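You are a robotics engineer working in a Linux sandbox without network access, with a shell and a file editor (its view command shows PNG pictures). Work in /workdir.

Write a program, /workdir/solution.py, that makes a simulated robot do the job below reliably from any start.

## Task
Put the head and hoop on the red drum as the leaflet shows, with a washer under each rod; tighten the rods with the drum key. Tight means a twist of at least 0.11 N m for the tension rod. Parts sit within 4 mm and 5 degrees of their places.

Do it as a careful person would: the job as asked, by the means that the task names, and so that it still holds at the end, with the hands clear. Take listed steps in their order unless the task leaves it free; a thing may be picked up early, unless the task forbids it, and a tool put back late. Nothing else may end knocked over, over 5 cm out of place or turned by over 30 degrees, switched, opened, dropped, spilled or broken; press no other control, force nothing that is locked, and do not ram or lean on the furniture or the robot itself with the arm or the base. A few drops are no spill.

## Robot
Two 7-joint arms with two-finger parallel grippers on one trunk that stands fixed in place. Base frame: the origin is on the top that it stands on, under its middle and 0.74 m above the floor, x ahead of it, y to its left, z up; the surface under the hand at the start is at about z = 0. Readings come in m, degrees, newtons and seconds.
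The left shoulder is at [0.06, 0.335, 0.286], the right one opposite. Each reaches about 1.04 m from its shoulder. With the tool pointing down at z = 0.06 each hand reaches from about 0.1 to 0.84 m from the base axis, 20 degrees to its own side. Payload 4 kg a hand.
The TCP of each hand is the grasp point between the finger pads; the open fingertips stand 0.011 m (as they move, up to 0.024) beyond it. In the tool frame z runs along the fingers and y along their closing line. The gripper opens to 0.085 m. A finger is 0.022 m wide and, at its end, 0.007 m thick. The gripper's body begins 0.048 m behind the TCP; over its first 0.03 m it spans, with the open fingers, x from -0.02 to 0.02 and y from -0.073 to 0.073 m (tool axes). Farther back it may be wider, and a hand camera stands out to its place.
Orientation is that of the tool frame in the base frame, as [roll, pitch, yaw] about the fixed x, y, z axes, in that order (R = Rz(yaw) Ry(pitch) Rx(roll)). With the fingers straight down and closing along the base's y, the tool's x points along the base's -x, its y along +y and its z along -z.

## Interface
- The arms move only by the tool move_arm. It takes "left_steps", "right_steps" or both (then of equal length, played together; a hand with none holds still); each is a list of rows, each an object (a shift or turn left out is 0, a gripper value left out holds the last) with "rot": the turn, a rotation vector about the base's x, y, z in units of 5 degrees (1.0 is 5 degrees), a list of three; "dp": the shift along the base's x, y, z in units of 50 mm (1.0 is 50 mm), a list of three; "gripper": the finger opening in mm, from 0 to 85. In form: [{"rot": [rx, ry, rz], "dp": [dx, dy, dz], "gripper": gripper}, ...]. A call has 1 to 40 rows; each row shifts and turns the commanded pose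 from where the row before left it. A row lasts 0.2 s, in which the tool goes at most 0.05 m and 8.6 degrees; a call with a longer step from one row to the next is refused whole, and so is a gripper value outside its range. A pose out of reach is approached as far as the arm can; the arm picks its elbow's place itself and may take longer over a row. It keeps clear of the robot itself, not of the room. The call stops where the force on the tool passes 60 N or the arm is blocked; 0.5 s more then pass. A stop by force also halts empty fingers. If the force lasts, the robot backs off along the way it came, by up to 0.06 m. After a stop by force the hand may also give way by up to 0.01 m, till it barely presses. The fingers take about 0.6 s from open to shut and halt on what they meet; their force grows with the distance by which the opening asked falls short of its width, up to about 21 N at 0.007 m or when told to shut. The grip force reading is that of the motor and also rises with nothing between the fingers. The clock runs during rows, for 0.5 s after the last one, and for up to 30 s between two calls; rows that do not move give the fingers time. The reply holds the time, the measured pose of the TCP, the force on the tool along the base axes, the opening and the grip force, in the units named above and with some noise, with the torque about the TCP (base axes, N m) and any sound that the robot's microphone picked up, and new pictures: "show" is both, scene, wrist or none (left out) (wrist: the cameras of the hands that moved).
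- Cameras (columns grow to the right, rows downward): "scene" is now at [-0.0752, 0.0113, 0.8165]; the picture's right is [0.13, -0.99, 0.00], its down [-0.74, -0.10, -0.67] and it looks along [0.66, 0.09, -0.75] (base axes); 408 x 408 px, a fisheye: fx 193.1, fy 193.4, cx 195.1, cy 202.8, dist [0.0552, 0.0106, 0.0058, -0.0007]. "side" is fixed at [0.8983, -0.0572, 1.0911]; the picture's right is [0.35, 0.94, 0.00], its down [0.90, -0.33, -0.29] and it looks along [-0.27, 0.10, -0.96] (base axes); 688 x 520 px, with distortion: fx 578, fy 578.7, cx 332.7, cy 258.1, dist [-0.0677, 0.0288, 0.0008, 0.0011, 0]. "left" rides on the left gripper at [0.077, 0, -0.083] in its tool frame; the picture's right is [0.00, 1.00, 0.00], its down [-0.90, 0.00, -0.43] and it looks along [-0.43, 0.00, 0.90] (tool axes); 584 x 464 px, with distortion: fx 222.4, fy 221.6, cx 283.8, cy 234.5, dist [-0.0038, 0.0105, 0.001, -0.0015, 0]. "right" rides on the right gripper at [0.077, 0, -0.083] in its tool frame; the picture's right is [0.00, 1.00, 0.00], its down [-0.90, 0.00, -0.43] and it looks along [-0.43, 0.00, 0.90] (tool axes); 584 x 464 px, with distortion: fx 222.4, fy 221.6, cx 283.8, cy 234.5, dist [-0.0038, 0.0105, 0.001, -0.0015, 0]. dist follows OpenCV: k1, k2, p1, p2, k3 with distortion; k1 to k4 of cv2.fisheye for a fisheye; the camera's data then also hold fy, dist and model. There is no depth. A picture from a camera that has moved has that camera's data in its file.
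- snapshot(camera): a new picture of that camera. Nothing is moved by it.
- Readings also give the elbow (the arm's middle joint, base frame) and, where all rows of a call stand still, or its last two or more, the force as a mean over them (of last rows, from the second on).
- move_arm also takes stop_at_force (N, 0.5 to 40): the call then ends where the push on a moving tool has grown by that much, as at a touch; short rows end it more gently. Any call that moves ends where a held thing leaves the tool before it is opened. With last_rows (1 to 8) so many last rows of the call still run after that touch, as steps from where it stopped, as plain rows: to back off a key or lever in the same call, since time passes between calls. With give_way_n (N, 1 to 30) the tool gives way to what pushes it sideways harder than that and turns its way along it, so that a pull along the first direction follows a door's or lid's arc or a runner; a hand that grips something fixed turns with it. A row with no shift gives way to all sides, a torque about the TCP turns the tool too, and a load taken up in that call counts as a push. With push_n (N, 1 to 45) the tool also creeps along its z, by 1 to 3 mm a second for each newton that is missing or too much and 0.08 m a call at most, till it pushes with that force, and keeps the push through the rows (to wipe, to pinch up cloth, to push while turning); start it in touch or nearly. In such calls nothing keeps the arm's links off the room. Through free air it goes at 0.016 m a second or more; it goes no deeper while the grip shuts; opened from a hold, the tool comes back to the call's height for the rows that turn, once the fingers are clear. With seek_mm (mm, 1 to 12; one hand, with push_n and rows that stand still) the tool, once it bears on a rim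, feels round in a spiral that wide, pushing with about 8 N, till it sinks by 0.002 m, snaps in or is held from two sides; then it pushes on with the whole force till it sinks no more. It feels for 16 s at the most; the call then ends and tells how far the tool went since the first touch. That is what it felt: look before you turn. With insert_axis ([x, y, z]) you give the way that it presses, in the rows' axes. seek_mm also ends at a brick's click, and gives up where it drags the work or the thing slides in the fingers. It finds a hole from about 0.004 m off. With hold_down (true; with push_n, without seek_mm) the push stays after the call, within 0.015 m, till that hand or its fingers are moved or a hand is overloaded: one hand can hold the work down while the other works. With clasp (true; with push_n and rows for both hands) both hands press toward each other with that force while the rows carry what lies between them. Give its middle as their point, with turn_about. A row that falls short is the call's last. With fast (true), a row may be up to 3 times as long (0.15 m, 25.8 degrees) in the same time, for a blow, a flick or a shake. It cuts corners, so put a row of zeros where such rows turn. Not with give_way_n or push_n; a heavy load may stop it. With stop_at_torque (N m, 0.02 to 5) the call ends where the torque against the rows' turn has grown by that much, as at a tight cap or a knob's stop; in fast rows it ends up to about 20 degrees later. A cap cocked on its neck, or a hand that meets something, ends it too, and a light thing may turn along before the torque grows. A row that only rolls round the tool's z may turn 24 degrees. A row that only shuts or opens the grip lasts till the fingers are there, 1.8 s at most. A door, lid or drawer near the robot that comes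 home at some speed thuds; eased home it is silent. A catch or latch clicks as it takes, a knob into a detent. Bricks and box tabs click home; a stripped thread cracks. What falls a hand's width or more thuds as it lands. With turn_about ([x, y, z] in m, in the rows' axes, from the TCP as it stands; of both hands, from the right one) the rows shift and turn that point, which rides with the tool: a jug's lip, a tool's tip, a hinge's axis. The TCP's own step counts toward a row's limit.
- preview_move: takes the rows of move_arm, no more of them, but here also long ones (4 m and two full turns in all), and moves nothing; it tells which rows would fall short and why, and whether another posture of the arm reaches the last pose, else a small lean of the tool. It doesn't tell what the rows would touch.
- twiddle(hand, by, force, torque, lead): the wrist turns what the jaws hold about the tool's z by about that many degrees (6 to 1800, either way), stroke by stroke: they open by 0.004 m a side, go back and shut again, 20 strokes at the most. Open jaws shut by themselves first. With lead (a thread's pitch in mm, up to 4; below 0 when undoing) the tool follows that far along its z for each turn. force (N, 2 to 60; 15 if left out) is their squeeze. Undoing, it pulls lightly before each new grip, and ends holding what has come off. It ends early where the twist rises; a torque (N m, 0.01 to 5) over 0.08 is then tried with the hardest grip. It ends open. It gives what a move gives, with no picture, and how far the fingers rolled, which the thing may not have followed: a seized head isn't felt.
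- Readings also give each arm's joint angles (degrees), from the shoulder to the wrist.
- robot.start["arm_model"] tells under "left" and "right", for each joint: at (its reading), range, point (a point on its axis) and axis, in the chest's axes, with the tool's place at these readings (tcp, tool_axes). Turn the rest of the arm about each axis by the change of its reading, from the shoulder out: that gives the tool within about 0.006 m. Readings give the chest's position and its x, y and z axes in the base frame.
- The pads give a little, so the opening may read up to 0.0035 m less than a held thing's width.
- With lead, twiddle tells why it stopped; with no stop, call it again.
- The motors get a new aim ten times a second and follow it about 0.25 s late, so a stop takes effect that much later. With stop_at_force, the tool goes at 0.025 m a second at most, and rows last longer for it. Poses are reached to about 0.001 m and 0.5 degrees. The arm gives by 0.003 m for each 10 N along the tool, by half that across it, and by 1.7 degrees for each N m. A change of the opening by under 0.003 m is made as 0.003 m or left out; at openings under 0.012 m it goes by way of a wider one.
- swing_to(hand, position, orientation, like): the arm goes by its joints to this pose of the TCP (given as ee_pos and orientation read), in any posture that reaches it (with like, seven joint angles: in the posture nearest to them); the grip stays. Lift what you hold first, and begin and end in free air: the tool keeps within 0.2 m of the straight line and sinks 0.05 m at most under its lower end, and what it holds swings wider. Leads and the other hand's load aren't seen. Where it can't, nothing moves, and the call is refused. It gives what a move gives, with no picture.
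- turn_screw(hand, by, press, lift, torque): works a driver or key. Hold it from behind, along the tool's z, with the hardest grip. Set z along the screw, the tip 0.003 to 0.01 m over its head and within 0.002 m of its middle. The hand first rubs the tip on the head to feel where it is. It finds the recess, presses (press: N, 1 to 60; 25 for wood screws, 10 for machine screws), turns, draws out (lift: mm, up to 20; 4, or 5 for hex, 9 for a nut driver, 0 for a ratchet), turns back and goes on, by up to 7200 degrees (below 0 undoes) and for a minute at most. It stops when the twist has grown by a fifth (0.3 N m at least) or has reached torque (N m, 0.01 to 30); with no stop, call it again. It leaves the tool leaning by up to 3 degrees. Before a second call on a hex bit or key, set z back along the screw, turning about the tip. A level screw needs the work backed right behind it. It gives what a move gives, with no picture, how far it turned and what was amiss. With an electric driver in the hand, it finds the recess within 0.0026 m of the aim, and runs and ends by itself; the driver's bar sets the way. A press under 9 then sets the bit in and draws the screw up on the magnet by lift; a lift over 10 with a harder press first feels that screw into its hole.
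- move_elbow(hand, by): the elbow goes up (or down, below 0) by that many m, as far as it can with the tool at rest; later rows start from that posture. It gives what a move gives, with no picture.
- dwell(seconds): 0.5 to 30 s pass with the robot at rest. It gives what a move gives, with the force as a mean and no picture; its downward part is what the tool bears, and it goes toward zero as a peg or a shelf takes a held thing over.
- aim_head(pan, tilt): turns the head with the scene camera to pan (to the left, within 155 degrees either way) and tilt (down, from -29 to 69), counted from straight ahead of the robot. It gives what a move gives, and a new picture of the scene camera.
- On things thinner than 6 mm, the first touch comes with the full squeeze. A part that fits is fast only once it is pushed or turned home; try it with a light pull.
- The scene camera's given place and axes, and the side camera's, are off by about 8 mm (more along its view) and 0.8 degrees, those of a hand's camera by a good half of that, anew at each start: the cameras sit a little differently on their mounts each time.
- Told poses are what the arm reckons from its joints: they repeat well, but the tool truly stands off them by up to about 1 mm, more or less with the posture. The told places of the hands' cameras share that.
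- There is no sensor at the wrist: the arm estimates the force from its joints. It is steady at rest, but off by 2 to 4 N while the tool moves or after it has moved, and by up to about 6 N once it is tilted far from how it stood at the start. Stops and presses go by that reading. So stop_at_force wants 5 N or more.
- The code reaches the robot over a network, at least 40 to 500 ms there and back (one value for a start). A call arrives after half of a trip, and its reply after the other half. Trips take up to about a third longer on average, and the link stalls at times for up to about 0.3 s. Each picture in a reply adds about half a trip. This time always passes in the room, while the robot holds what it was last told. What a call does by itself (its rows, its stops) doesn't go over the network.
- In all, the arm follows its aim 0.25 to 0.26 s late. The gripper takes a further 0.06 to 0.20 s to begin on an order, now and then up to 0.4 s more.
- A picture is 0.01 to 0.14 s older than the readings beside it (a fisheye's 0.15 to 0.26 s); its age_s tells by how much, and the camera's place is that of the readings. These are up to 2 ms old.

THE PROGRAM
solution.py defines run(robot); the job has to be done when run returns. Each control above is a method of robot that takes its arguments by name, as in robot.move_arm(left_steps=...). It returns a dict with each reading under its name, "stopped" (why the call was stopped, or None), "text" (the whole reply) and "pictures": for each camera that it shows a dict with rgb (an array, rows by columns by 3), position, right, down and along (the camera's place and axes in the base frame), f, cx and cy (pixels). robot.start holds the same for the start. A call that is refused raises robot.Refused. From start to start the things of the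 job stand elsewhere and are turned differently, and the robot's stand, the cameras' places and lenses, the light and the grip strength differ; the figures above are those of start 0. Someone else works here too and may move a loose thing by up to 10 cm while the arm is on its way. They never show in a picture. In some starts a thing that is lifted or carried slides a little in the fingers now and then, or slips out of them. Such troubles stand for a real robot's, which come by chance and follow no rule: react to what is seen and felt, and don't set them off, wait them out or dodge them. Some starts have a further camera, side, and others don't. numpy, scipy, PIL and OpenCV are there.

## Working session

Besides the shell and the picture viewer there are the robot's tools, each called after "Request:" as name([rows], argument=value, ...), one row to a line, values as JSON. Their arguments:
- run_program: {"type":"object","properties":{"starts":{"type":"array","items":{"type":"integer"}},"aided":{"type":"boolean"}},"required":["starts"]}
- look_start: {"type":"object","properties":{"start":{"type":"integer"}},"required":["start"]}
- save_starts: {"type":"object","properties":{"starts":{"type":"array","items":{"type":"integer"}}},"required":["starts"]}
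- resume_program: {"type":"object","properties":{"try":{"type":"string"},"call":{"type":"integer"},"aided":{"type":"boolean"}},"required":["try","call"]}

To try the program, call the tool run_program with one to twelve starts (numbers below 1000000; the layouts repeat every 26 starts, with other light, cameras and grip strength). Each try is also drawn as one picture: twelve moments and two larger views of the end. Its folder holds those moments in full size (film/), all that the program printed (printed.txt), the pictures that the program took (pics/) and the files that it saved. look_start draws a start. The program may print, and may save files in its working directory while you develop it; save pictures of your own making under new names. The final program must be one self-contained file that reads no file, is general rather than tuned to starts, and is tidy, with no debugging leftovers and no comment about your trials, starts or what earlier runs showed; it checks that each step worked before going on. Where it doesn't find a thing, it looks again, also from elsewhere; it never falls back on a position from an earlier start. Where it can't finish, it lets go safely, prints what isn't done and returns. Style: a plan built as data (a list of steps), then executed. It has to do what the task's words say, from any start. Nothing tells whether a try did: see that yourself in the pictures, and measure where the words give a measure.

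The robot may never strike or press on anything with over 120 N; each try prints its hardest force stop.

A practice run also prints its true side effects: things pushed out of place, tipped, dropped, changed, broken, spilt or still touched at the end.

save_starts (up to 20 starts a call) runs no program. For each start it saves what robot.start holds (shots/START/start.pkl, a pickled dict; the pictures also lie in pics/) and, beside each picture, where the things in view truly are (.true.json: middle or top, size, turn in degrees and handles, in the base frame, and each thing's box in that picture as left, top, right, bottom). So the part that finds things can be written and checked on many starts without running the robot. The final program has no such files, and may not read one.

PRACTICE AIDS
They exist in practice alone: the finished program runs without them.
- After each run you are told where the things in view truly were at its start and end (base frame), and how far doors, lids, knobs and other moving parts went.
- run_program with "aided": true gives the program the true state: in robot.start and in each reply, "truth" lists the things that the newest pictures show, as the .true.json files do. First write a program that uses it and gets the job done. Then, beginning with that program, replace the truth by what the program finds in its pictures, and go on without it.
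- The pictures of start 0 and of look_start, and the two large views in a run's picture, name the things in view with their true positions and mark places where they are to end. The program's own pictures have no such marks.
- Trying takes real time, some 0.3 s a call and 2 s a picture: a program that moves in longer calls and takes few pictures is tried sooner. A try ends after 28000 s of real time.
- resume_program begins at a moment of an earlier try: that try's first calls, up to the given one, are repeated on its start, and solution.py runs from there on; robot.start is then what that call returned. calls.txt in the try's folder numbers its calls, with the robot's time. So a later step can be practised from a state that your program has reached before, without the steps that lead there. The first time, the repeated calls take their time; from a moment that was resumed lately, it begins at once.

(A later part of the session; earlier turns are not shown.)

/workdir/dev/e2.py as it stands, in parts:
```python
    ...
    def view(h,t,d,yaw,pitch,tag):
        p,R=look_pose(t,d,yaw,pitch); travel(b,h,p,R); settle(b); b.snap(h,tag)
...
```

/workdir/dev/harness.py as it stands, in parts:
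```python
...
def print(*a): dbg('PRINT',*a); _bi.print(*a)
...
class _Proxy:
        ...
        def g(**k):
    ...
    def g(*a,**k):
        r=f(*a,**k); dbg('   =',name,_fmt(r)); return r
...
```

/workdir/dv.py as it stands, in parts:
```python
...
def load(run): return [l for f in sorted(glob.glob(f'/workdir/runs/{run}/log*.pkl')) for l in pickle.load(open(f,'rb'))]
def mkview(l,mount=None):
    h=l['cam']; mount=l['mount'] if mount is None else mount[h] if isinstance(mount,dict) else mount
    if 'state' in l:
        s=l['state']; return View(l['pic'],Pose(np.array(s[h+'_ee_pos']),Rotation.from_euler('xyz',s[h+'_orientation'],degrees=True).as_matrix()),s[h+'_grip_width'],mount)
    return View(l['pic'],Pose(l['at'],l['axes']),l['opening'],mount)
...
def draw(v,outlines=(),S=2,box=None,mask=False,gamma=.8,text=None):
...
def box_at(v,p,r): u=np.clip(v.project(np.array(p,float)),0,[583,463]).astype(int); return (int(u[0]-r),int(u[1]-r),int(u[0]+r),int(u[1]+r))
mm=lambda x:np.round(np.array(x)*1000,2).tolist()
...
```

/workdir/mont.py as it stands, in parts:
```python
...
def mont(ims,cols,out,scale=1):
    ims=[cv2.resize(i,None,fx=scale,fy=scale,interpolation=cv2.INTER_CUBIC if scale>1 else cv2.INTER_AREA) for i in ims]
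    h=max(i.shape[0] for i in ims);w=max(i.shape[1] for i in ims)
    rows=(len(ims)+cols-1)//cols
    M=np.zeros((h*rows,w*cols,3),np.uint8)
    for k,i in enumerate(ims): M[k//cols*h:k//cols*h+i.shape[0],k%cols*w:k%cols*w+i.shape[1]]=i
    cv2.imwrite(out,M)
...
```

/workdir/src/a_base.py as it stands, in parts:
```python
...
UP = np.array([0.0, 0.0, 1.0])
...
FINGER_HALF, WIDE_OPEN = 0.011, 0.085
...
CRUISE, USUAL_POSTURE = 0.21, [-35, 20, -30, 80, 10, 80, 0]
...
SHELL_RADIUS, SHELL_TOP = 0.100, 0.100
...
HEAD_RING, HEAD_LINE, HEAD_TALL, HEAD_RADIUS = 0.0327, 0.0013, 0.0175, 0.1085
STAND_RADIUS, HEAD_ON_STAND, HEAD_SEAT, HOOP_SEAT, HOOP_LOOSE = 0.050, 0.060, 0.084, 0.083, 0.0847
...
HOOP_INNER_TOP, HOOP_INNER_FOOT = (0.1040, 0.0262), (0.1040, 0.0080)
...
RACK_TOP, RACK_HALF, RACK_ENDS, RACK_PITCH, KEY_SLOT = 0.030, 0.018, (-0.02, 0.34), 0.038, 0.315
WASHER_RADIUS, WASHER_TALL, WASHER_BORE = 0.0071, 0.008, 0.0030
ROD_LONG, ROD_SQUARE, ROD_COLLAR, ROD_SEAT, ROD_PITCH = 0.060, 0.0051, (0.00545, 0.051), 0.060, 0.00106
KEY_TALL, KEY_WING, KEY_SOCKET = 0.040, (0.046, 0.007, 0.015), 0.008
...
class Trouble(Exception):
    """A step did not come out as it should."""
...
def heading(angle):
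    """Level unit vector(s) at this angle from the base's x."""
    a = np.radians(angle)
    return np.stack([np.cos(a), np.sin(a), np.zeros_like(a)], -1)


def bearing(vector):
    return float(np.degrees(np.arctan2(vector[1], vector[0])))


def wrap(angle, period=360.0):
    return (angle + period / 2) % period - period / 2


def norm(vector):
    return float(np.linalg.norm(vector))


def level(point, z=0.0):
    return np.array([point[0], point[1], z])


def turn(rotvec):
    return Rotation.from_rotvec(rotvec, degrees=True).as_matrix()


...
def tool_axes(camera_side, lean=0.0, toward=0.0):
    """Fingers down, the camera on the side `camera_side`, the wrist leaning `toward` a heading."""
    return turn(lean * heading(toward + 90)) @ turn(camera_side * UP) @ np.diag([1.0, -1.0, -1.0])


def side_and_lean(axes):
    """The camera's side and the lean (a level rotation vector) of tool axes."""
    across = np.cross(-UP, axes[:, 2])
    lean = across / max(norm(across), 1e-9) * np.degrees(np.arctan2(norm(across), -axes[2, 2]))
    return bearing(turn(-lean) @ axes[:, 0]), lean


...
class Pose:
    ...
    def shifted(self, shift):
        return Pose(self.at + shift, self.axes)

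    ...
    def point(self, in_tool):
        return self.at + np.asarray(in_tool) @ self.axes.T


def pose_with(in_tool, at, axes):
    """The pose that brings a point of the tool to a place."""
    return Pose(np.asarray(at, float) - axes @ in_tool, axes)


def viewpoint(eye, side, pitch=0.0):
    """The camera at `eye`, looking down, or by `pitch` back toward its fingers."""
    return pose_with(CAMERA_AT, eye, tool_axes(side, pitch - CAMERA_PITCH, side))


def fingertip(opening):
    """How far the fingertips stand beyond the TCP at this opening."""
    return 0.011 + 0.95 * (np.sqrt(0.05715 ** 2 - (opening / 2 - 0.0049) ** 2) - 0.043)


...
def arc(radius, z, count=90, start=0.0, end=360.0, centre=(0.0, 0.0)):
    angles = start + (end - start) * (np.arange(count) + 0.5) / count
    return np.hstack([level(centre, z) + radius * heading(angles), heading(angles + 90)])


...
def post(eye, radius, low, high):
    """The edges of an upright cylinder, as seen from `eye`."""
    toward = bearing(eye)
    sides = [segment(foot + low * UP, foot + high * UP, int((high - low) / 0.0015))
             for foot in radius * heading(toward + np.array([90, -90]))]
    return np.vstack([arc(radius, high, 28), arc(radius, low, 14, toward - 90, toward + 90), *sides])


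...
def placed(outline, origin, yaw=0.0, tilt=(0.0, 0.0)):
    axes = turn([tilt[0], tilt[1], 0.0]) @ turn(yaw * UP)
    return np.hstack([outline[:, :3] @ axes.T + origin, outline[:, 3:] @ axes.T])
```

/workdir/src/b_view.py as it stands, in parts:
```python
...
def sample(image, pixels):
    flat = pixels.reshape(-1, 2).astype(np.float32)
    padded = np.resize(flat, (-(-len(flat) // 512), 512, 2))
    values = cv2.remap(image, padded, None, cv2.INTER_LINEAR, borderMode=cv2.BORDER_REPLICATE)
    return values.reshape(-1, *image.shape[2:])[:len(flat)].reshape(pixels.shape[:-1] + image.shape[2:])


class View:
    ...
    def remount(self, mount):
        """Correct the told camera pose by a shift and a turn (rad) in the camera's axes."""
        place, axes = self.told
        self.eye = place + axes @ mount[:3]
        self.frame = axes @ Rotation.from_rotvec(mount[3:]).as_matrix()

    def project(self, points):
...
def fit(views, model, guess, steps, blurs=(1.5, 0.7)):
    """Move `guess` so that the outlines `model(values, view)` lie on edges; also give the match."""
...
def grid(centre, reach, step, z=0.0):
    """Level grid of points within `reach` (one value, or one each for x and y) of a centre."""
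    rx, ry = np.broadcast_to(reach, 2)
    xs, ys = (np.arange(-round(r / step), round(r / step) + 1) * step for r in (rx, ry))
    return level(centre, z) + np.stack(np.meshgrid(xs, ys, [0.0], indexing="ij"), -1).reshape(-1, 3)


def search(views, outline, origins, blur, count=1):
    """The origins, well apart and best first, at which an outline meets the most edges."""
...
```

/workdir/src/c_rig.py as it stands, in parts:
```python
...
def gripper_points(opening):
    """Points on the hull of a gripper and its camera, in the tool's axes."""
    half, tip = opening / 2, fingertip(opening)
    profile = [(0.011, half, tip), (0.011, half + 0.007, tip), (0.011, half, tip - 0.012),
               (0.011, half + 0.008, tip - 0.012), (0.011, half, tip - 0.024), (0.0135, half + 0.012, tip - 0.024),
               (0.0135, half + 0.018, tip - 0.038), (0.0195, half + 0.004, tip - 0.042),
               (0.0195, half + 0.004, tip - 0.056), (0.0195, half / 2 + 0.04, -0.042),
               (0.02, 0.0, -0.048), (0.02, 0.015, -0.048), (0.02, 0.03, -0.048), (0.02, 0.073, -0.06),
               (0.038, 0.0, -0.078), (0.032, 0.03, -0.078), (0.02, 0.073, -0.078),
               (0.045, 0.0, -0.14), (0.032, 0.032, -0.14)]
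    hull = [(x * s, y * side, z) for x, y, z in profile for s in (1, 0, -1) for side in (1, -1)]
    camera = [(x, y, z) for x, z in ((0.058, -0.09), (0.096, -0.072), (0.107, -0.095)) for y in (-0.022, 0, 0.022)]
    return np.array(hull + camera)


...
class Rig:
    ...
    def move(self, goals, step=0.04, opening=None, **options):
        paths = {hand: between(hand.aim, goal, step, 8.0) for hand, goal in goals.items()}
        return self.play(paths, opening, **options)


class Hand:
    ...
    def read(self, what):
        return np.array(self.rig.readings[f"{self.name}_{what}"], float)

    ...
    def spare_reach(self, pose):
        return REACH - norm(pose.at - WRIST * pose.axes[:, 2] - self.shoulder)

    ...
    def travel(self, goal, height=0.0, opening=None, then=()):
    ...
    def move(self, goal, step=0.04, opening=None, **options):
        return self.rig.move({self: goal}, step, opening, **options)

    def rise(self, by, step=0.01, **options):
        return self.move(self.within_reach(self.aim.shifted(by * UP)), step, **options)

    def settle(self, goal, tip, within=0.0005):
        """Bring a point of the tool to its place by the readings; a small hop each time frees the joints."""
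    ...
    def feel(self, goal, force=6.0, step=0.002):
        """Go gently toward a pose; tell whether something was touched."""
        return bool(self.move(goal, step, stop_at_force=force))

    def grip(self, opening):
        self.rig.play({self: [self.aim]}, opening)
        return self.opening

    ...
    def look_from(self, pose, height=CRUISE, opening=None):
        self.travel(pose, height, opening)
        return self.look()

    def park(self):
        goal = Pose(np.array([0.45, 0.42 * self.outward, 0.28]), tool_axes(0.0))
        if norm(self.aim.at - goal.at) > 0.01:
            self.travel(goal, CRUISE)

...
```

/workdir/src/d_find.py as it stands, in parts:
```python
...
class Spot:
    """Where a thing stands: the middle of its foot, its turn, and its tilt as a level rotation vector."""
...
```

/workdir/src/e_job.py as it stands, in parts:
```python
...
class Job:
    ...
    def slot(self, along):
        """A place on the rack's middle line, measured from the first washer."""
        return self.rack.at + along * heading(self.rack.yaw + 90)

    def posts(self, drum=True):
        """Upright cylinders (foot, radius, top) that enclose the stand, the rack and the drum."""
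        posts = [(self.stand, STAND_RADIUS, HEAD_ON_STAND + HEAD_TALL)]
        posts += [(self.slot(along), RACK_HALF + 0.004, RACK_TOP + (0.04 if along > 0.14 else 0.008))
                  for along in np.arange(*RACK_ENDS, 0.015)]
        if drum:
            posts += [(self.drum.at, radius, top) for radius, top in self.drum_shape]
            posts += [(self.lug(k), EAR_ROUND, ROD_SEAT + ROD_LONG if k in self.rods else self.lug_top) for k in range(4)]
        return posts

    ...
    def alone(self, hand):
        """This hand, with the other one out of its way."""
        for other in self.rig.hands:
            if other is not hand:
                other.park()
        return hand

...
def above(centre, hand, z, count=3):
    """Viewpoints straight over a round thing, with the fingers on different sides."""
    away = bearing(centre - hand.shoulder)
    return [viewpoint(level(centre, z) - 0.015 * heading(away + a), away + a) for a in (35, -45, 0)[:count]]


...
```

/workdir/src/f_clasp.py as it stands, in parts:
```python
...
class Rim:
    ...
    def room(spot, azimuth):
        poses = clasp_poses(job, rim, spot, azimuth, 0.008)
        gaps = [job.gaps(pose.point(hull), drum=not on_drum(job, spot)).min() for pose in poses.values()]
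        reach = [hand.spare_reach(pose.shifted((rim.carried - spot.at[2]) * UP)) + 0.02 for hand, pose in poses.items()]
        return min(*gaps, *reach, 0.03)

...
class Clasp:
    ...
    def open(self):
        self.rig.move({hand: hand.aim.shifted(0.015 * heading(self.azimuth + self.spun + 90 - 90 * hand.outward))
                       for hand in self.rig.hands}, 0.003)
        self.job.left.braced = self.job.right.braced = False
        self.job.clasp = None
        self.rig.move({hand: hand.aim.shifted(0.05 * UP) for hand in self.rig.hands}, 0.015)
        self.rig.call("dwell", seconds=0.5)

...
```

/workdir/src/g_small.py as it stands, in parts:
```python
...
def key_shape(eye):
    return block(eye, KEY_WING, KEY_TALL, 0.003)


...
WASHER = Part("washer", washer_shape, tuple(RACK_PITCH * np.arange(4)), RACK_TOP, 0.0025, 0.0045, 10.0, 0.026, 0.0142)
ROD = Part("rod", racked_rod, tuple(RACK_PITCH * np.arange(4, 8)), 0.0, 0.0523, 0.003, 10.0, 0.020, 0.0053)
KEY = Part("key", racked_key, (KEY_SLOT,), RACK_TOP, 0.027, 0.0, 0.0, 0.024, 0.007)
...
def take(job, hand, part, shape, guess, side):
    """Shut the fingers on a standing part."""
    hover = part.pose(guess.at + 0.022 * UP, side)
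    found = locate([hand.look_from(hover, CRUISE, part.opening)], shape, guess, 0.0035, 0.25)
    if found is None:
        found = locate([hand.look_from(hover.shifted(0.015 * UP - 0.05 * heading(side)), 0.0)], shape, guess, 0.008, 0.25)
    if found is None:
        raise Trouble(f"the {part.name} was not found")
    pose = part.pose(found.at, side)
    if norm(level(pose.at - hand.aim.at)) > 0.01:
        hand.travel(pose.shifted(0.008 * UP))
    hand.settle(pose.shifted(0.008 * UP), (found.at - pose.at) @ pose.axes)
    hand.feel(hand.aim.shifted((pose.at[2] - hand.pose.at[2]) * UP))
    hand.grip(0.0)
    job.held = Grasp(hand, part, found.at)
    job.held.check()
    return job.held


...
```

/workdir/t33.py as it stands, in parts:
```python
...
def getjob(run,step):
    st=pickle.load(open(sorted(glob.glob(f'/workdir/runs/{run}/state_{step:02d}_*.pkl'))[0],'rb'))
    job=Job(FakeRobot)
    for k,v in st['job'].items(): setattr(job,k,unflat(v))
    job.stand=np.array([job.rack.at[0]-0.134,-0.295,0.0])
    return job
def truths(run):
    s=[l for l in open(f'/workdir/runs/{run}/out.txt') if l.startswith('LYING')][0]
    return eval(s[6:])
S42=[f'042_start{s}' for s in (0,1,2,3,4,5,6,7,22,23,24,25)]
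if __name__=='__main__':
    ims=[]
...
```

```bash
cd /workdir && cp src/i_lost.py /tmp/i_lost_old.py && cat > src/i_lost.py <<'EOF'


# ---------------------------------------------------------------- a part that has slipped from the fingers

SKIN = HEAD_SEAT + HEAD_TALL  # the height of the head's skin on the drum
SHANK, SHAFT = 0.0057, 0.0024
MEETING = np.array([0.50, 0.0, 0.26])  # where one hand passes a part to the other


def whole_key(eye):
    return np.vstack([key_shape(eye), post(eye, SHANK, 0.0, KEY_TALL - KEY_WING[2])[14:]])


def whole_rod(eye):
    radius, z = ROD_COLLAR
    return np.vstack([post(eye, SHAFT, 0.0, z - 0.003)[28:], arc(radius, z - 0.0018, 12), arc(radius, z, 12),
                      post(eye, 0.003, z, ROD_LONG)[14:]])


@dataclass
class Rest:
    """A way in which a loose part comes to rest."""
    shape: object
    tall: float
    tilt: tuple  # its turn from upright, a rotation vector
    middle: float  # the height of its middle
    tips: float  # the height at which fingertips pinch it
    grips: tuple  # a point (x, z), a closing line and a width, all in the part's axes; the first is the best


X, Y, Z = np.eye(3)
RESTS = {
    WASHER.name: [Rest(washer_shape, WASHER_TALL, (0, 0, 0), 0.004, 0.0025, [((0.0, 0.0), line, WASHER.width) for line in (X, Y)])],
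    ROD.name: [Rest(whole_rod, ROD_LONG, (0, 0, 0), 0.030, ROD.grip, [((0.0, 0.0), line, ROD.width) for line in (X, Y)]),
               Rest(whole_rod, ROD_LONG, (87, 0, 0), 0.004, 0.0008, [((0.0, z), X, 2 * SHAFT) for z in (0.028, 0.036, 0.016, 0.006)])],
    KEY.name: [Rest(whole_key, KEY_TALL, (0, 0, 0), 0.020, KEY.grip, [((x, 0.0), Y, KEY.width) for x in (0.0, 0.018, -0.018)]),
               Rest(whole_key, KEY_TALL, (99, 0, 0), 0.0073, 0.0015,
                    [((0.0, 0.008), X, 2 * SHANK), ((0.0, 0.035), X, KEY_WING[0]),
                     *(((x, 0.0325), Z, KEY_WING[2]) for x in (0.020, -0.020))]),
               Rest(whole_key, KEY_TALL, (0, 53, 0), 0.0165, 0.030, [((-0.008, 0.0325), Y, KEY.width)])],
}


@dataclass
class Loose:
    """A part that rests on the table or on the head's skin."""
    rest: Rest
    floor: float
    pose: Pose

    @property
    def middle(self):
        return self.pose.point(self.rest.tall / 2 * UP)

    def outline(self, view):
        outline = self.rest.shape((view.eye - self.pose.at) @ self.pose.axes)
        return np.hstack([self.pose.point(outline[:, :3]), outline[:, 3:] @ self.pose.axes.T])


class Backdrop(View):
    """What a view shows of the bare table or of the head's skin, where bright metal stands out as fine detail."""

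    def __init__(self, job, view, floor):
        super().__init__(view.picture, view.pose, view.opening, view.mount)
        if floor:
            bare = self.covered(arc(SHELL_RADIUS, SKIN, centre=job.drum.at))
            bare *= self.covered(placed(arc(*HOOP_INNER_TOP), level(job.drum.at, HOOP_SEAT)))
        else:
            posts = [np.vstack([arc(radius, z, 48, centre=foot) for z in (0.0, top)]) for foot, radius, top in job.posts()]
            bare = 1 - np.max([self.covered(body) for body in (job.leaflet_face, *posts)], 0)
        self.open_sight = cv2.erode(self.open_sight * bare, np.ones((5, 5), np.uint8))
        plain = np.log(cv2.medianBlur(np.ascontiguousarray(view.picture["rgb"]), 11) + np.float32(15))
        fine = np.minimum(abs(cv2.GaussianBlur(self.log - plain, (0, 0), 0.6).mean(2)), 0.15)
        fine = np.maximum(fine - 2 * np.median(fine) - 0.01, 0) * self.open_sight
        self.floor, self.detail = floor, 10 * cv2.GaussianBlur(fine, (0, 0), 1.4)

    def covered(self, points):
        hull = cv2.convexHull(self.project(points[:, :3]).astype(np.int32))
        return cv2.fillConvexPoly(np.zeros_like(self.open_sight), hull, 1.0)

    def edges(self, outline, blur=0.7):
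        return super().edges(outline, blur) + sample(self.detail, self.project(outline[..., :3]))

    def explained(self, outline):
        """How much of the picture an outline accounts for; what it claims in vain counts against it."""
        _, apart = np.unique(np.round(self.project(outline[:, :3]) / 3), axis=0, return_index=True)
        return (self.edges(outline[apart]) - 0.25).sum()

    def specks(self):
        """The places below the camera that show the most fine detail."""
        points, found = grid(self.eye, 0.16, 0.002, self.floor), []
        busy = sample(self.detail, self.project(points)).reshape(161, 161)
        busy = cv2.GaussianBlur(busy, (0, 0), 6.0).ravel()
        while len(found) < 3 and busy.max() > SPECK:
            found.append(points[busy.argmax()])
            busy[np.linalg.norm(points - found[-1], axis=1) < 0.045] = 0
        return found

SPECK = 0.02


def fit_rest(views, rest, place):
    """The likeliest pose, in one way of resting, of a part at about a place."""
    def loose(values):
        axes = turn(values[2] * UP) @ turn(rest.tilt)
        return Loose(rest, place[2], pose_with(rest.tall / 2 * UP, place + level(values, rest.middle), axes))

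    def model(values, view):
        return loose(values).outline(view)

    def merit(values):
        return sum(view.explained(model(values, view)) for view in views)
    guesses = [np.r_[search(views, model((0, 0, yaw), views[0])[::2], grid((0, 0), 0.026, 0.002), 1.5)[0][:2], yaw]
               for yaw in range(0, 360 if any(rest.tilt) else 180, 10)]
    fits = [fit(views, model, guess, (0.001, 0.001, 2.0))[0] for guess in sorted(guesses, key=merit)[-4:]]
    return loose(max(fits, key=merit))


def identify(views, part, place):
    """A loose part at about a place; None if it is not there."""
    loose = max((fit_rest(views, rest, place) for rest in RESTS[part.name]),
                key=lambda loose: sum(view.explained(loose.outline(view)) for view in views))
    return loose if np.mean([view.edges(loose.outline(view)).mean() for view in views]) > 0.45 else None


def look_down(job, hand, eye, swing, floor):
    """A view straight down, from as much higher than `eye` as the hand needs for room."""
    poses = [viewpoint(eye + up * UP, bearing(eye - hand.shoulder) + swing) for up in np.arange(0.0, 0.2, 0.02)]
    pose = max(poses, key=lambda pose: min(job.gaps(pose.point(gripper_points(WIDE_OPEN))).min(), 0.02))
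    return Backdrop(job, job.alone(hand).look_from(pose, CRUISE, WIDE_OPEN), floor)


def find_loose(job, part):
    """Search the head and the table round the drum, with a closer look at every speck."""
    stations = [(level(job.drum.at, 0.33), SKIN), *((level(job.drum.at, 0.30) + 0.16 * heading(a), 0.0) for a in (0, 60, -60, 120, -120)),
                (level(job.slot(0.23), 0.28) + 0.03 * X, 0.0)]
    checked = []
    for eye, floor in stations:
        hand = job.left if eye[1] > 0 else job.right
        for place in look_down(job, hand, eye, 0.0, floor).specks():
            if all(norm(place - other) > 0.02 for other in checked):
                checked.append(place)
                out = bearing(place - job.drum.at) + 180 * bool(floor)
                views = [look_down(job, hand, level(place, 0.25 + 0.4 * floor) + 0.04 * heading(out + a), a / 2, floor) for a in (65, -65)]
                if (loose := identify(views, part, place)) is not None:
                    return loose
    raise Trouble(f"the {part.name} was not found")


class Pinch:
    """A loose part, picked up any way that the room round it allows."""

    def __init__(self, job, loose, hands, grips, leans):
        self.job, self.loose = job, loose
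        ease, self.hand, tool, self.width = max((self.option(*choice) for choice in product(hands, grips, (90, -90), leans)),
                                                key=lambda option: option[0])
        if ease < -0.003:
            raise Trouble("there is no room to pick a loose part up")
        hand = job.alone(self.hand)
        hand.travel(tool.shifted(0.02 * UP), CRUISE, self.width + 0.014)
        hand.settle(tool.shifted(0.008 * UP), fingertip(self.width) * UP)
        hand.feel(hand.aim.shifted((tool.at[2] - hand.pose.at[2]) * UP))
        hand.grip(0.0)
        self.tool, job.pinch = hand.pose, self
        hand.rise(0.03)
        self.check()

    def option(self, hand, grip, swing, lean):
        """How easy a grip is, with the hand, its pose and the width between the fingers."""
        job, loose, ((x, z), line, width) = self.job, self.loose, grip
        side = bearing(loose.pose.axes @ line) + swing
        tool = pose_with(fingertip(width) * UP, loose.pose.point((x, 0.0, z)), tool_axes(side, lean, side))
        tool = tool.shifted((loose.floor + loose.rest.tips - tool.point(gripper_points(width))[:, 2].min()) * UP)
        hull = tool.point(gripper_points(width + 0.014))
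        gaps = np.maximum(job.gaps(hull), HOOP_INNER_TOP[0] - np.linalg.norm((hull - job.drum.at)[:, :2], axis=1) if loose.floor else -1)
        ease = min(gaps.min(), hand.spare_reach(tool.shifted(0.03 * UP)), 0.006)
        return ease - 0.00005 * abs(lean) - 0.0001 * norm(tool.at - hand.shoulder), hand, tool, width

    def check(self):
        if self.hand.opening < self.width - 0.003:
            self.job.pinch = None
            raise Trouble("a loose part is not in the fingers")

    def carry(self, axes, foot, height):
        """Bring the part to a pose."""
        part = self.loose.pose
        goal = pose_with((part.at - self.tool.at) @ self.tool.axes, foot, axes @ part.axes.T @ self.tool.axes)
        self.job.alone(self.hand).travel(goal, height)
        self.check()

    def lay_on_head(self):
        """Put the part down on the middle of the skin; one that stood on edge is tipped, so that it falls flat."""
        hand, loose, job = self.hand, self.loose, self.job
        axes = turn(-30 * hand.outward * bool(loose.rest.tilt[1]) * X) @ turn(-self.tool.side * UP) @ loose.pose.axes
        self.carry(axes, level(job.drum.at, SKIN + loose.rest.middle + 0.02) - axes[:, 2] * loose.rest.tall / 2, CRUISE)
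        hand.feel(hand.aim.shifted(-0.0195 * UP))
        hand.grip(self.width + 0.014)
        job.pinch = None
        hand.rise(0.04)

    def pass_to(self, taker, part):
        """Hold the part upright from the side, for the other hand to take from above."""
        giver, yaw = self.hand, 90 - 80 * self.hand.outward
        self.carry(turn(yaw * UP), MEETING, 0.3)
        foot = giver.pose.point((self.loose.pose.at - self.tool.at) @ self.tool.axes) + 0.0015 * UP
        taker.travel(part.pose(foot + 0.022 * UP, wrap(yaw, 180)), 0.3, part.opening)
        if seize(self.job, taker, part, foot, wrap(yaw, 180)) is not None:
            self.job.pinch = None
            giver.grip(0.03)
            giver.move(giver.aim.shifted(-0.06 * giver.aim.axes[:, 2]), 0.015)
            giver.park()
        return self.job.held


def retrieve(job, part, hand):
    """Find a part that is not at its place and get it into a hand, by way of the head's skin, where there is room."""
    for _ in range(3):
        loose = find_loose(job, part)
        rest, other = loose.rest, job.right if hand is job.left else job.left
        if norm(level(loose.middle - job.drum.at)) > 0.06 or rest.tilt[1]:
            Pinch(job, loose, job.rig.hands, rest.grips, (0, 15, -15, 30, -30)).lay_on_head()
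        elif rest.tilt[0]:
            Pinch(job, loose, [other], rest.grips[:1], [0]).pass_to(hand, part)
            break
        else:
            side = wrap(loose.pose.side, 180)
            take(job, job.alone(hand), part, rest.shape, Spot(loose.pose.at, side), side)
            break
    if job.held is None:
        raise Trouble(f"the {part.name} could not be picked up")
    return job.held
EOF
python3 - <<'EOF'
p='/workdir/src/b_view.py'; s=open(p).read()
s=s.replace("""        place, axes = self.told
""","""        self.mount, (place, axes) = mount, self.told
""")
open(p,'w').write(s)
p='/workdir/src/i_lost.py'; s=open(p).read()
s=s.replace("wrap(loose.pose.side, 180)","wrap(bearing(loose.pose.axes[:, 0]), 180)")
open(p,'w').write(s)
EOF
cat > t35.py <<'EOF'
from t33 import *
from multiprocessing import Pool
def one(r):
    L=[l for l in load(r) if l['tag']=='close']; job=getjob(r,7); job.pinch=None; out=[]; ims=[]
    rng=np.random.default_rng(1)
    for a,b in zip(L[::2],L[1::2]):
        t=a['target']; c=np.array(t['centre']); vs=[mkview(a),mkview(b)]
        name='key' if 'key' in t['name'] else 'rod'; part=globals()[name.upper()]
        z=SKIN if c[2]>.09 else RACK_TOP if c[2]>.03 else 0.0
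        if z==RACK_TOP or t['tilt']>110: continue
        t0=time.time(); vs=[Backdrop(job,v,z) for v in vs]; place=level(c,z)+0.012*heading(rng.uniform(0,360))
        lo=max((fit_rest(vs, rest, place) for rest in RESTS[part.name]),key=lambda loose: sum(view.explained(loose.outline(view)) for view in vs))
        m=np.mean([view.edges(lo.outline(view)).mean() for view in vs])
        c=min([np.array(u[1]) for u in truths(r) if u[0]==name],key=lambda u:norm(u-lo.middle))
        P=Pinch.__new__(Pinch); P.job=job; P.loose=lo
        e,h,tool,w=max((P.option(*ch) for ch in product(job.rig.hands,lo.rest.grips,(90,-90),(0,15,-15,30,-30))),key=lambda o:o[0])
        for v in vs: ims.append(draw(v,[lo.outline(v)[::2]],1.6,box_at(v,c,50),mask=True,text=f'{r[9:]} {m:.2f}'))
        out.append(f"{r[9:]} {name} z{c[2]} r{norm(level(c-job.drum.at)):.3f} | {m:.2f} d{mm(lo.middle-c)} {lo.rest.tilt} h{wrap(bearing(lo.pose.axes[:,2])-bearing(c-job.drum.at)):.0f} ease {e*1e3:.1f} {h.name} lean {norm(side_and_lean(tool.axes)[1]):.0f} {time.time()-t0:.1f}s")
    return out,ims
if __name__=='__main__':
    R=Pool(2).map(one,S42); ims=[]
    for o,i in R: print('\n'.join(o)); ims+=i
    mont(ims[:48],8,'v/a.png'); mont(ims[48:],8,'v/b.png')
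EOF
time python3 t35.py
```

```text
0 rod z0.106 r0.040 | 0.85 d[0.01, 0.55, -0.5] (87, 0, 0) h1 ease 5.9 right lean 0 2.9s
0 rod z0.004 r0.137 | 0.77 d[-1.27, 0.51, 0.0] (87, 0, 0) h-93 ease -25.2 left lean 30 2.5s
0 rod z0.004 r0.168 | 0.80 d[-0.22, 1.21, 0.0] (87, 0, 0) h81 ease -3.4 left lean 30 2.9s
0 rod z0.004 r0.197 | 0.71 d[-1.16, 0.99, 0.0] (87, 0, 0) h-44 ease 5.9 left lean 0 2.8s
1 key z0.007 r0.231 | 0.91 d[-0.28, 0.78, 0.3] (99, 0, 0) h-39 ease 6.0 right lean 0 4.7s
1 rod z0.004 r0.138 | 0.84 d[0.58, -0.28, 0.0] (87, 0, 0) h-84 ease -25.2 right lean 30 2.7s
1 rod z0.004 r0.138 | 0.70 d[0.54, -0.97, 0.0] (87, 0, 0) h-83 ease -25.2 right lean 30 2.5s
1 rod z0.004 r0.138 | 0.78 d[0.59, 1.63, 0.0] (87, 0, 0) h-84 ease -25.2 right lean 30 2.5s
1 rod z0.004 r0.224 | 0.85 d[1.05, 1.71, 0.0] (87, 0, 0) h-88 ease 5.9 left lean 0 2.7s

3 rod z0.004 r0.147 | 0.72 d[0.4, 0.27, 0.0] (87, 0, 0) h-104 ease -14.2 left lean 30 2.8s
3 rod z0.004 r0.140 | 0.73 d[0.81, 1.08, 0.0] (87, 0, 0) h32 ease -0.7 left lean 15 2.5s
3 rod z0.004 r0.140 | 0.76 d[1.66, 1.51, 0.0] (87, 0, 0) h32 ease -1.7 left lean 15 2.8s
4 rod z0.004 r0.122 | 0.34 d[-0.23, 0.55, 0.0] (87, 0, 0) h131 ease -8.8 left lean 15 2.7s
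4 rod z0.004 r0.168 | 0.71 d[-0.53, 0.6, 0.0] (87, 0, 0) h92 ease -12.0 left lean 30 2.9s
5 rod z0.106 r0.056 | 0.90 d[-0.29, -0.02, -0.5] (87, 0, 0) h-56 ease 5.9 right lean 0 2.5s
5 key z0.109 r0.061 | 0.85 d[-0.47, -0.81, -0.2] (99, 0, 0) h-172 ease 5.9 right lean 0 4.7s
5 rod z0.004 r0.139 | 0.64 d[-1.14, -0.66, 0.0] (87, 0, 0) h-156 ease -8.6 left lean 15 2.5s
5 rod z0.004 r0.139 | 0.47 d[3.66, 6.98, 0.0] (87, 0, 0) h28 ease -8.1 left lean 15 2.6s
6 rod z0.004 r0.130 | 0.69 d[0.04, -0.38, 0.0] (87, 0, 0) h89 ease -25.3 right lean 30 2.6s
6 rod z0.004 r0.150 | 0.78 d[-0.66, 0.77, 0.0] (87, 0, 0) h77 ease -13.7 left lean 30 2.5s
6 rod z0.004 r0.150 | 0.64 d[-0.96, 1.14, 0.0] (87, 0, 0) h-104 ease -7.8 left lean 30 2.6s
7 key z0.109 r0.073 | 0.79 d[0.19, -0.13, -0.2] (99, 0, 0) h-176 ease 6.0 right lean 0 5.0s
7 rod z0.004 r0.126 | 0.53 d[-0.23, -0.0, 0.0] (87, 0, 0) h124 ease -1.9 right lean 30 2.8s
7 rod z0.106 r0.043 | 0.79 d[-1.06, -0.7, -0.5] (87, 0, 0) h-81 ease 5.9 left lean 0 2.7s
22 rod z0.106 r0.010 | 0.82 d[0.95, 0.71, -0.5] (87, 0, 0) h10 ease 5.9 left lean 0 2.6s
22 rod z0.004 r0.121 | 0.55 d[0.21, 0.4, 0.0] (87, 0, 0) h63 ease -17.7 left lean 30 2.6s
22 rod z0.004 r0.118 | 0.44 d[11.16, 5.76, 0.0] (87, 0, 0) h-95 ease -25.2 left lean 30 2.5s
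23 rod z0.004 r0.107 | 0.20 d[18.38, 20.69, 26.0] (0, 0, 0) h-17 ease 4.8 left lean 15 2.6s
24 rod z0.008 r0.143 | 0.66 d[0.42, 1.14, -4.0] (87, 0, 0) h130 ease -9.1 left lean 15 2.6s
24 rod z0.004 r0.142 | 0.77 d[0.65, 0.65, 0.0] (87, 0, 0) h35 ease -8.1 left lean 15 2.9s
24 rod z0.004 r0.133 | 0.82 d[-0.04, 0.59, 0.0] (87, 0, 0) h70 ease -17.2 left lean 30 2.8s
24 rod z0.004 r0.169 | 0.73 d[-0.19, 0.84, 0.0] (87, 0, 0) h-65 ease -4.7 left lean 15 2.4s
25 rod z0.004 r0.158 | 0.42 d[-0.8, 1.31, 0.0] (87, 0, 0) h52 ease -17.8 left lean 15 2.6s
real	0m50.917s
user	1m32.718s
sys	0m1.592s
```

```bash
cd /workdir && python3 - <<'EOF'
p='/workdir/src/i_lost.py'; s=open(p).read()
a=s.index('@dataclass\nclass Rest'); b=s.index('@dataclass\nclass Loose')
s=s[:a]+'''@dataclass
class Grip:
    """Fingers at a point (x, z) of a part, closing along one of its axes or at a slant, which turns the part."""
    point: tuple
    line: int
    width: float
    slant: float = 0.0

    @property
    def opening(self):
        return self.width + 0.014 + 2 * FINGER_HALF * np.tan(np.radians(abs(self.slant)))


@dataclass
class Rest:
    """A way in which a loose part comes to rest."""
    shape: object
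    tall: float
    tilt: tuple  # its turn from upright, a rotation vector
    middle: float  # the height of its middle
    tips: float  # the height at which fingertips pinch it
    grips: list  # the first is the surest


RESTS = {
    WASHER.name: [Rest(washer_shape, WASHER_TALL, (0, 0, 0), 0.004, WASHER.grip, [Grip((0, 0), k, WASHER.width) for k in (0, 1)])],
    ROD.name: [Rest(whole_rod, ROD_LONG, (0, 0, 0), 0.030, ROD.grip, [Grip((0, 0), k, ROD.width) for k in (0, 1)]),
               Rest(whole_rod, ROD_LONG, (87, 0, 0), 0.004, 0.0008,
                    [Grip((0, z), 0, 2 * SHAFT, slant) for z in (0.028, 0.036, 0.016) for slant in (0, 25, -25, 45, -45, 60, -60)])],
    KEY.name: [Rest(whole_key, KEY_TALL, (0, 0, 0), 0.020, KEY.grip, [Grip((x, 0), 1, KEY.width) for x in (0.0, 0.018, -0.018)]),
               Rest(whole_key, KEY_TALL, (99, 0, 0), 0.0073, 0.0015,
                    [Grip((0, 0.008), 0, 2 * SHANK), Grip((0, 0.035), 0, KEY_WING[0]), Grip((0, 0.020), 2, KEY_TALL),
                     *(Grip((x, 0.0325), 2, KEY_WING[2]) for x in (0.020, -0.020))]),
               Rest(whole_key, KEY_TALL, (0, 53, 0), 0.0165, 0.030,
                    [Grip((-0.008, 0.0325), 1, KEY.width, slant) for slant in (0, 30, -30)])],
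}


'''+s[b:]
s=s.replace("level(job.slot(0.23), 0.28) + 0.03 * X","level(job.slot(0.23), 0.28) + 0.03 * heading(0)")
s=s.replace("bool(loose.rest.tilt[1]) * X)","bool(loose.rest.tilt[1]) * heading(0))")
s=s.replace("ease, self.hand, tool, self.width =","ease, self.hand, self.grip, tool =")
s=s.replace("CRUISE, self.width + 0.014)","CRUISE, self.grip.opening)").replace("fingertip(self.width) * UP","fingertip(self.grip.width) * UP")
s=s.replace("self.hand.opening < self.width - 0.003","self.hand.opening < self.grip.width - 0.003").replace("hand.grip(self.width + 0.014)","hand.grip(self.grip.width + 0.014)")
a=s.index('    def option(self'); b=s.index('    def check(self')
s=s[:a]+'''    def option(self, hand, grip, swing, lean):
        """How easy a grip is, with the hand, the grip and the tool's pose."""
        job, loose, (x, z) = self.job, self.loose, grip.point
        side = bearing(loose.pose.axes[:, grip.line]) + grip.slant + swing
        tool = pose_with(fingertip(grip.width) * UP, loose.pose.point((x, 0.0, z)), tool_axes(side, lean, side))
        tool = tool.shifted((loose.floor + loose.rest.tips - tool.point(gripper_points(grip.width))[:, 2].min()) * UP)
        hull = tool.point(gripper_points(grip.opening))
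        inside_hoop = HOOP_INNER_TOP[0] - np.linalg.norm((hull - job.drum.at)[:, :2], axis=1)
        ease = min(np.maximum(job.gaps(hull), inside_hoop if loose.floor else -1).min(), hand.spare_reach(tool.shifted(0.03 * UP)), 0.006)
        return ease - 0.00003 * (abs(lean) + abs(grip.slant)) - 0.0001 * norm(tool.at - hand.shoulder), hand, grip, tool

'''+s[b:]
open(p,'w').write(s)
p='/workdir/t35.py'; s=open(p).read()
s=s.replace("e,h,tool,w=max","e,h,g,tool=max").replace("[1]):.0f} {time","[1]):.0f} sl{g.slant} {g.point[1]} {time").replace("d{mm(lo.middle-c)} {lo.rest.tilt} ","")
open(p,'w').write(s)
EOF
time python3 t35.py | grep -v "ease [56]"
```

```text
0 rod z0.004 r0.137 | 0.77 h-93 ease -11.7 right lean 0 sl-60 0.028 2.9s
0 rod z0.004 r0.168 | 0.80 h81 ease 2.9 left lean 15 sl60 0.036 3.0s
1 rod z0.004 r0.138 | 0.84 h-84 ease -10.8 right lean 0 sl60 0.036 3.1s
1 rod z0.004 r0.138 | 0.70 h-83 ease -10.0 right lean 0 sl60 0.036 3.1s
1 rod z0.004 r0.138 | 0.78 h-84 ease -11.1 right lean 0 sl60 0.036 3.1s

3 rod z0.004 r0.147 | 0.72 h-104 ease -10.0 left lean 0 sl-60 0.036 3.3s
3 rod z0.004 r0.140 | 0.73 h32 ease 0.6 left lean 15 sl-45 0.028 3.0s
3 rod z0.004 r0.140 | 0.76 h32 ease 0.2 left lean 15 sl-45 0.028 3.2s
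4 rod z0.004 r0.122 | 0.34 h131 ease -7.7 left lean 15 sl45 0.036 3.1s
4 rod z0.004 r0.168 | 0.71 h92 ease 2.6 left lean 0 sl60 0.036 3.2s
5 rod z0.004 r0.139 | 0.64 h-156 ease -7.1 left lean 0 sl-45 0.016 3.1s
5 rod z0.004 r0.139 | 0.47 h28 ease -5.1 left lean 0 sl-45 0.028 2.9s
6 rod z0.004 r0.130 | 0.69 h89 ease -3.6 right lean 15 sl60 0.016 3.0s
6 rod z0.004 r0.150 | 0.78 h77 ease -5.4 left lean 0 sl-60 0.028 3.0s
6 rod z0.004 r0.150 | 0.64 h-104 ease -2.8 left lean 0 sl-60 0.016 3.0s
7 rod z0.004 r0.126 | 0.53 h124 ease 0.6 right lean 15 sl60 0.036 3.2s
22 rod z0.004 r0.121 | 0.55 h63 ease -8.9 left lean 15 sl-60 0.028 3.1s
22 rod z0.004 r0.118 | 0.44 h-95 ease -5.3 left lean 15 sl-45 0.016 3.1s
24 rod z0.008 r0.143 | 0.66 h130 ease -4.2 left lean 0 sl45 0.028 3.0s
24 rod z0.004 r0.142 | 0.77 h35 ease -2.6 left lean 0 sl-45 0.036 3.0s
24 rod z0.004 r0.133 | 0.82 h70 ease 3.7 left lean 15 sl-60 0.036 3.2s
25 rod z0.004 r0.158 | 0.42 h52 ease -17.5 left lean 15 sl0 0.036 3.0s
real	0m57.522s
user	1m44.634s
sys	0m1.557s
```

```bash
cd /workdir && grep -n "def clearance" -A16 src_040/e_job.py && grep -n "def room" -A8 src_040/g_small.py && python3 - <<'EOF'
p='/workdir/src/e_job.py'; s=open(p).read()
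a=s.index('        posts += [(self.slot(along), RACK_HALF + 0.004'); b=s.index('        if drum:\n            posts')
s=s[:a]+'''        posts += [(self.slot(along), RACK_HALF + 0.0015, RACK_TOP) for along in np.arange(*RACK_ENDS, 0.015)]
        posts += [(self.slot(RACK_PITCH * k), ROD_COLLAR[0], ROD_LONG) for k in range(4 + len(self.rods), 8)]
        posts += [(self.slot(KEY_SLOT), KEY_WING[0] / 2, RACK_TOP + KEY_TALL)]
'''+s[b:]
open(p,'w').write(s)
p='/workdir/src/c_rig.py'; s=open(p).read()
s=s.replace("half, tip = opening / 2, fingertip(opening)\n    profile","half, tip = opening / 2, fingertip(opening)\n    knuckle = 0.0635 + 0.225 * half\n    profile")
s=s.replace("(0.02, 0.073, -0.06)","(0.02, knuckle, -0.06)").replace("(0.02, 0.073, -0.078)","(0.02, knuckle, -0.078)")
open(p,'w').write(s)
p='/workdir/src/i_lost.py'; s=open(p).read()
s=s.replace("for slant in (0, 25, -25, 45, -45, 60, -60)])],","for slant in (0, 25, -25, 45, -45, 60, -60)]\n                    + [Grip((0, 0.030), 2, ROD_LONG)])],")
s=s.replace("tool = pose_with(fingertip(grip.width) * UP, loose.pose.point((x, 0.0, z)), tool_axes(side, lean, side))",
"low_corner = (0.007 * np.sign(lean), 0.0, fingertip(grip.width))\n        tool = pose_with(low_corner, loose.pose.point((x, 0.0, z)), tool_axes(side, lean, side))")
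open(p,'w').write(s)
p='/workdir/t35.py'; s=open(p).read()
s=s.replace("job.pinch=None;","job.pinch=None; job.rods={};").replace("(0,15,-15,30,-30)","(0,10,-10,20,-20,30,-30)").replace("{g.point[1]} {time","{g.point[1]} L{g.line} {time")
open(p,'w').write(s)
EOF
python3 -c "
from dv import *
a=tool_axes(0,20,0); print(a[:,0],a[:,2])"
time python3 t35.py | grep -v "ease [56]"
```

```text
30:    def clearance(self, points, drum=True, rack=True):
31-        """The least distance of these points from the things that must not be bumped."""
32-        face = self.leaflet.put(np.hstack([LEAFLET_FACE, LEAFLET_FACE]))[:, :3]
33-        width, slope = face[1] - face[0], face[3] - face[0]
34-        axes = np.array([width / norm(width), slope / norm(slope), np.cross(width, slope) / norm(np.cross(width, slope))]).T
35-        gaps = [from_box(points, face.mean(0), axes, np.array([norm(width), norm(slope), 0.0]) / 2)]
36-        if drum:
37-            gaps += [from_post(points, self.drum.at, radius, top) for radius, top in self.drum_shape]
38-            gaps += [from_post(points, self.lug(k), EAR_ROUND, self.lug_top) for k in range(4)]
39-        if rack:
40-            gaps += [from_post(points, self.slot(along), RACK_HALF + 0.004, RACK_TOP + (0.04 if along > 0.14 else 0.008))
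41-                     for along in np.arange(*RACK_ENDS, 0.015)]
42-        return float(np.min(gaps))
43-
44-    def alone(self, hand):
45-        """This hand, with the other one out of its way."""
46-        for other in self.rig.hands:
171:def room(job, hand, part, foot, side, drum=True, rack=True):
172-    """How much clearance and reach a hand has to spare when it holds a part at a place."""
173-    pose = part.pose(foot, side)
174-    body = gripper_points(part.opening)
175-    gap = job.clearance(pose.point(body[body[:, 2] < -0.01]), drum, rack)
176-    return min(gap, hand.spare_reach(pose.shifted(0.03 * UP)))
177-
178-
179-def take(job, hand, part, shape, guess, side):
[ 9.39692621e-01  3.69276195e-18 -3.42020143e-01] [-3.42020143e-01  2.09426937e-17 -9.39692621e-01]
0 rod z0.004 r0.137 | 0.77 h-93 ease -3.1 right lean 10 sl0.0 0.03 L2 3.2s
1 rod z0.004 r0.138 | 0.84 h-84 ease 2.2 right lean 10 sl0.0 0.03 L2 3.3s
1 rod z0.004 r0.138 | 0.70 h-83 ease 2.3 right lean 10 sl0.0 0.03 L2 3.2s
1 rod z0.004 r0.138 | 0.78 h-84 ease 2.0 right lean 10 sl0.0 0.03 L2 3.1s

3 rod z0.004 r0.147 | 0.72 h-104 ease 2.2 left lean 10 sl0.0 0.03 L2 3.1s
4 rod z0.004 r0.122 | 0.34 h131 ease -3.4 left lean 30 sl60 0.016 L0 3.2s
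4 rod z0.004 r0.168 | 0.71 h92 ease 4.3 left lean 10 sl45 0.028 L0 3.2s
5 rod z0.004 r0.139 | 0.64 h-156 ease 2.1 left lean 10 sl-45 0.016 L0 3.2s
5 rod z0.004 r0.139 | 0.47 h27 ease 3.0 left lean 10 sl-45 0.028 L0 3.1s
7 rod z0.004 r0.126 | 0.53 h124 ease 2.9 right lean 20 sl45 0.016 L0 3.3s
22 rod z0.004 r0.121 | 0.55 h63 ease -2.1 left lean 20 sl-60 0.036 L0 3.5s
23 rod z0.004 r0.107 | 0.20 h-17 ease 0.1 left lean 0 sl0.0 0 L1 2.7s
24 rod z0.008 r0.143 | 0.71 h129 ease 4.0 left lean 20 sl45 0.036 L0 3.4s
24 rod z0.004 r0.133 | 0.82 h70 ease 3.5 left lean 20 sl-60 0.036 L0 3.2s
25 rod z0.004 r0.158 | 0.62 h-128 ease -1.8 left lean 10 sl0.0 0.03 L2 3.2s
real	1m0.871s
user	1m50.726s
sys	0m1.203s
```

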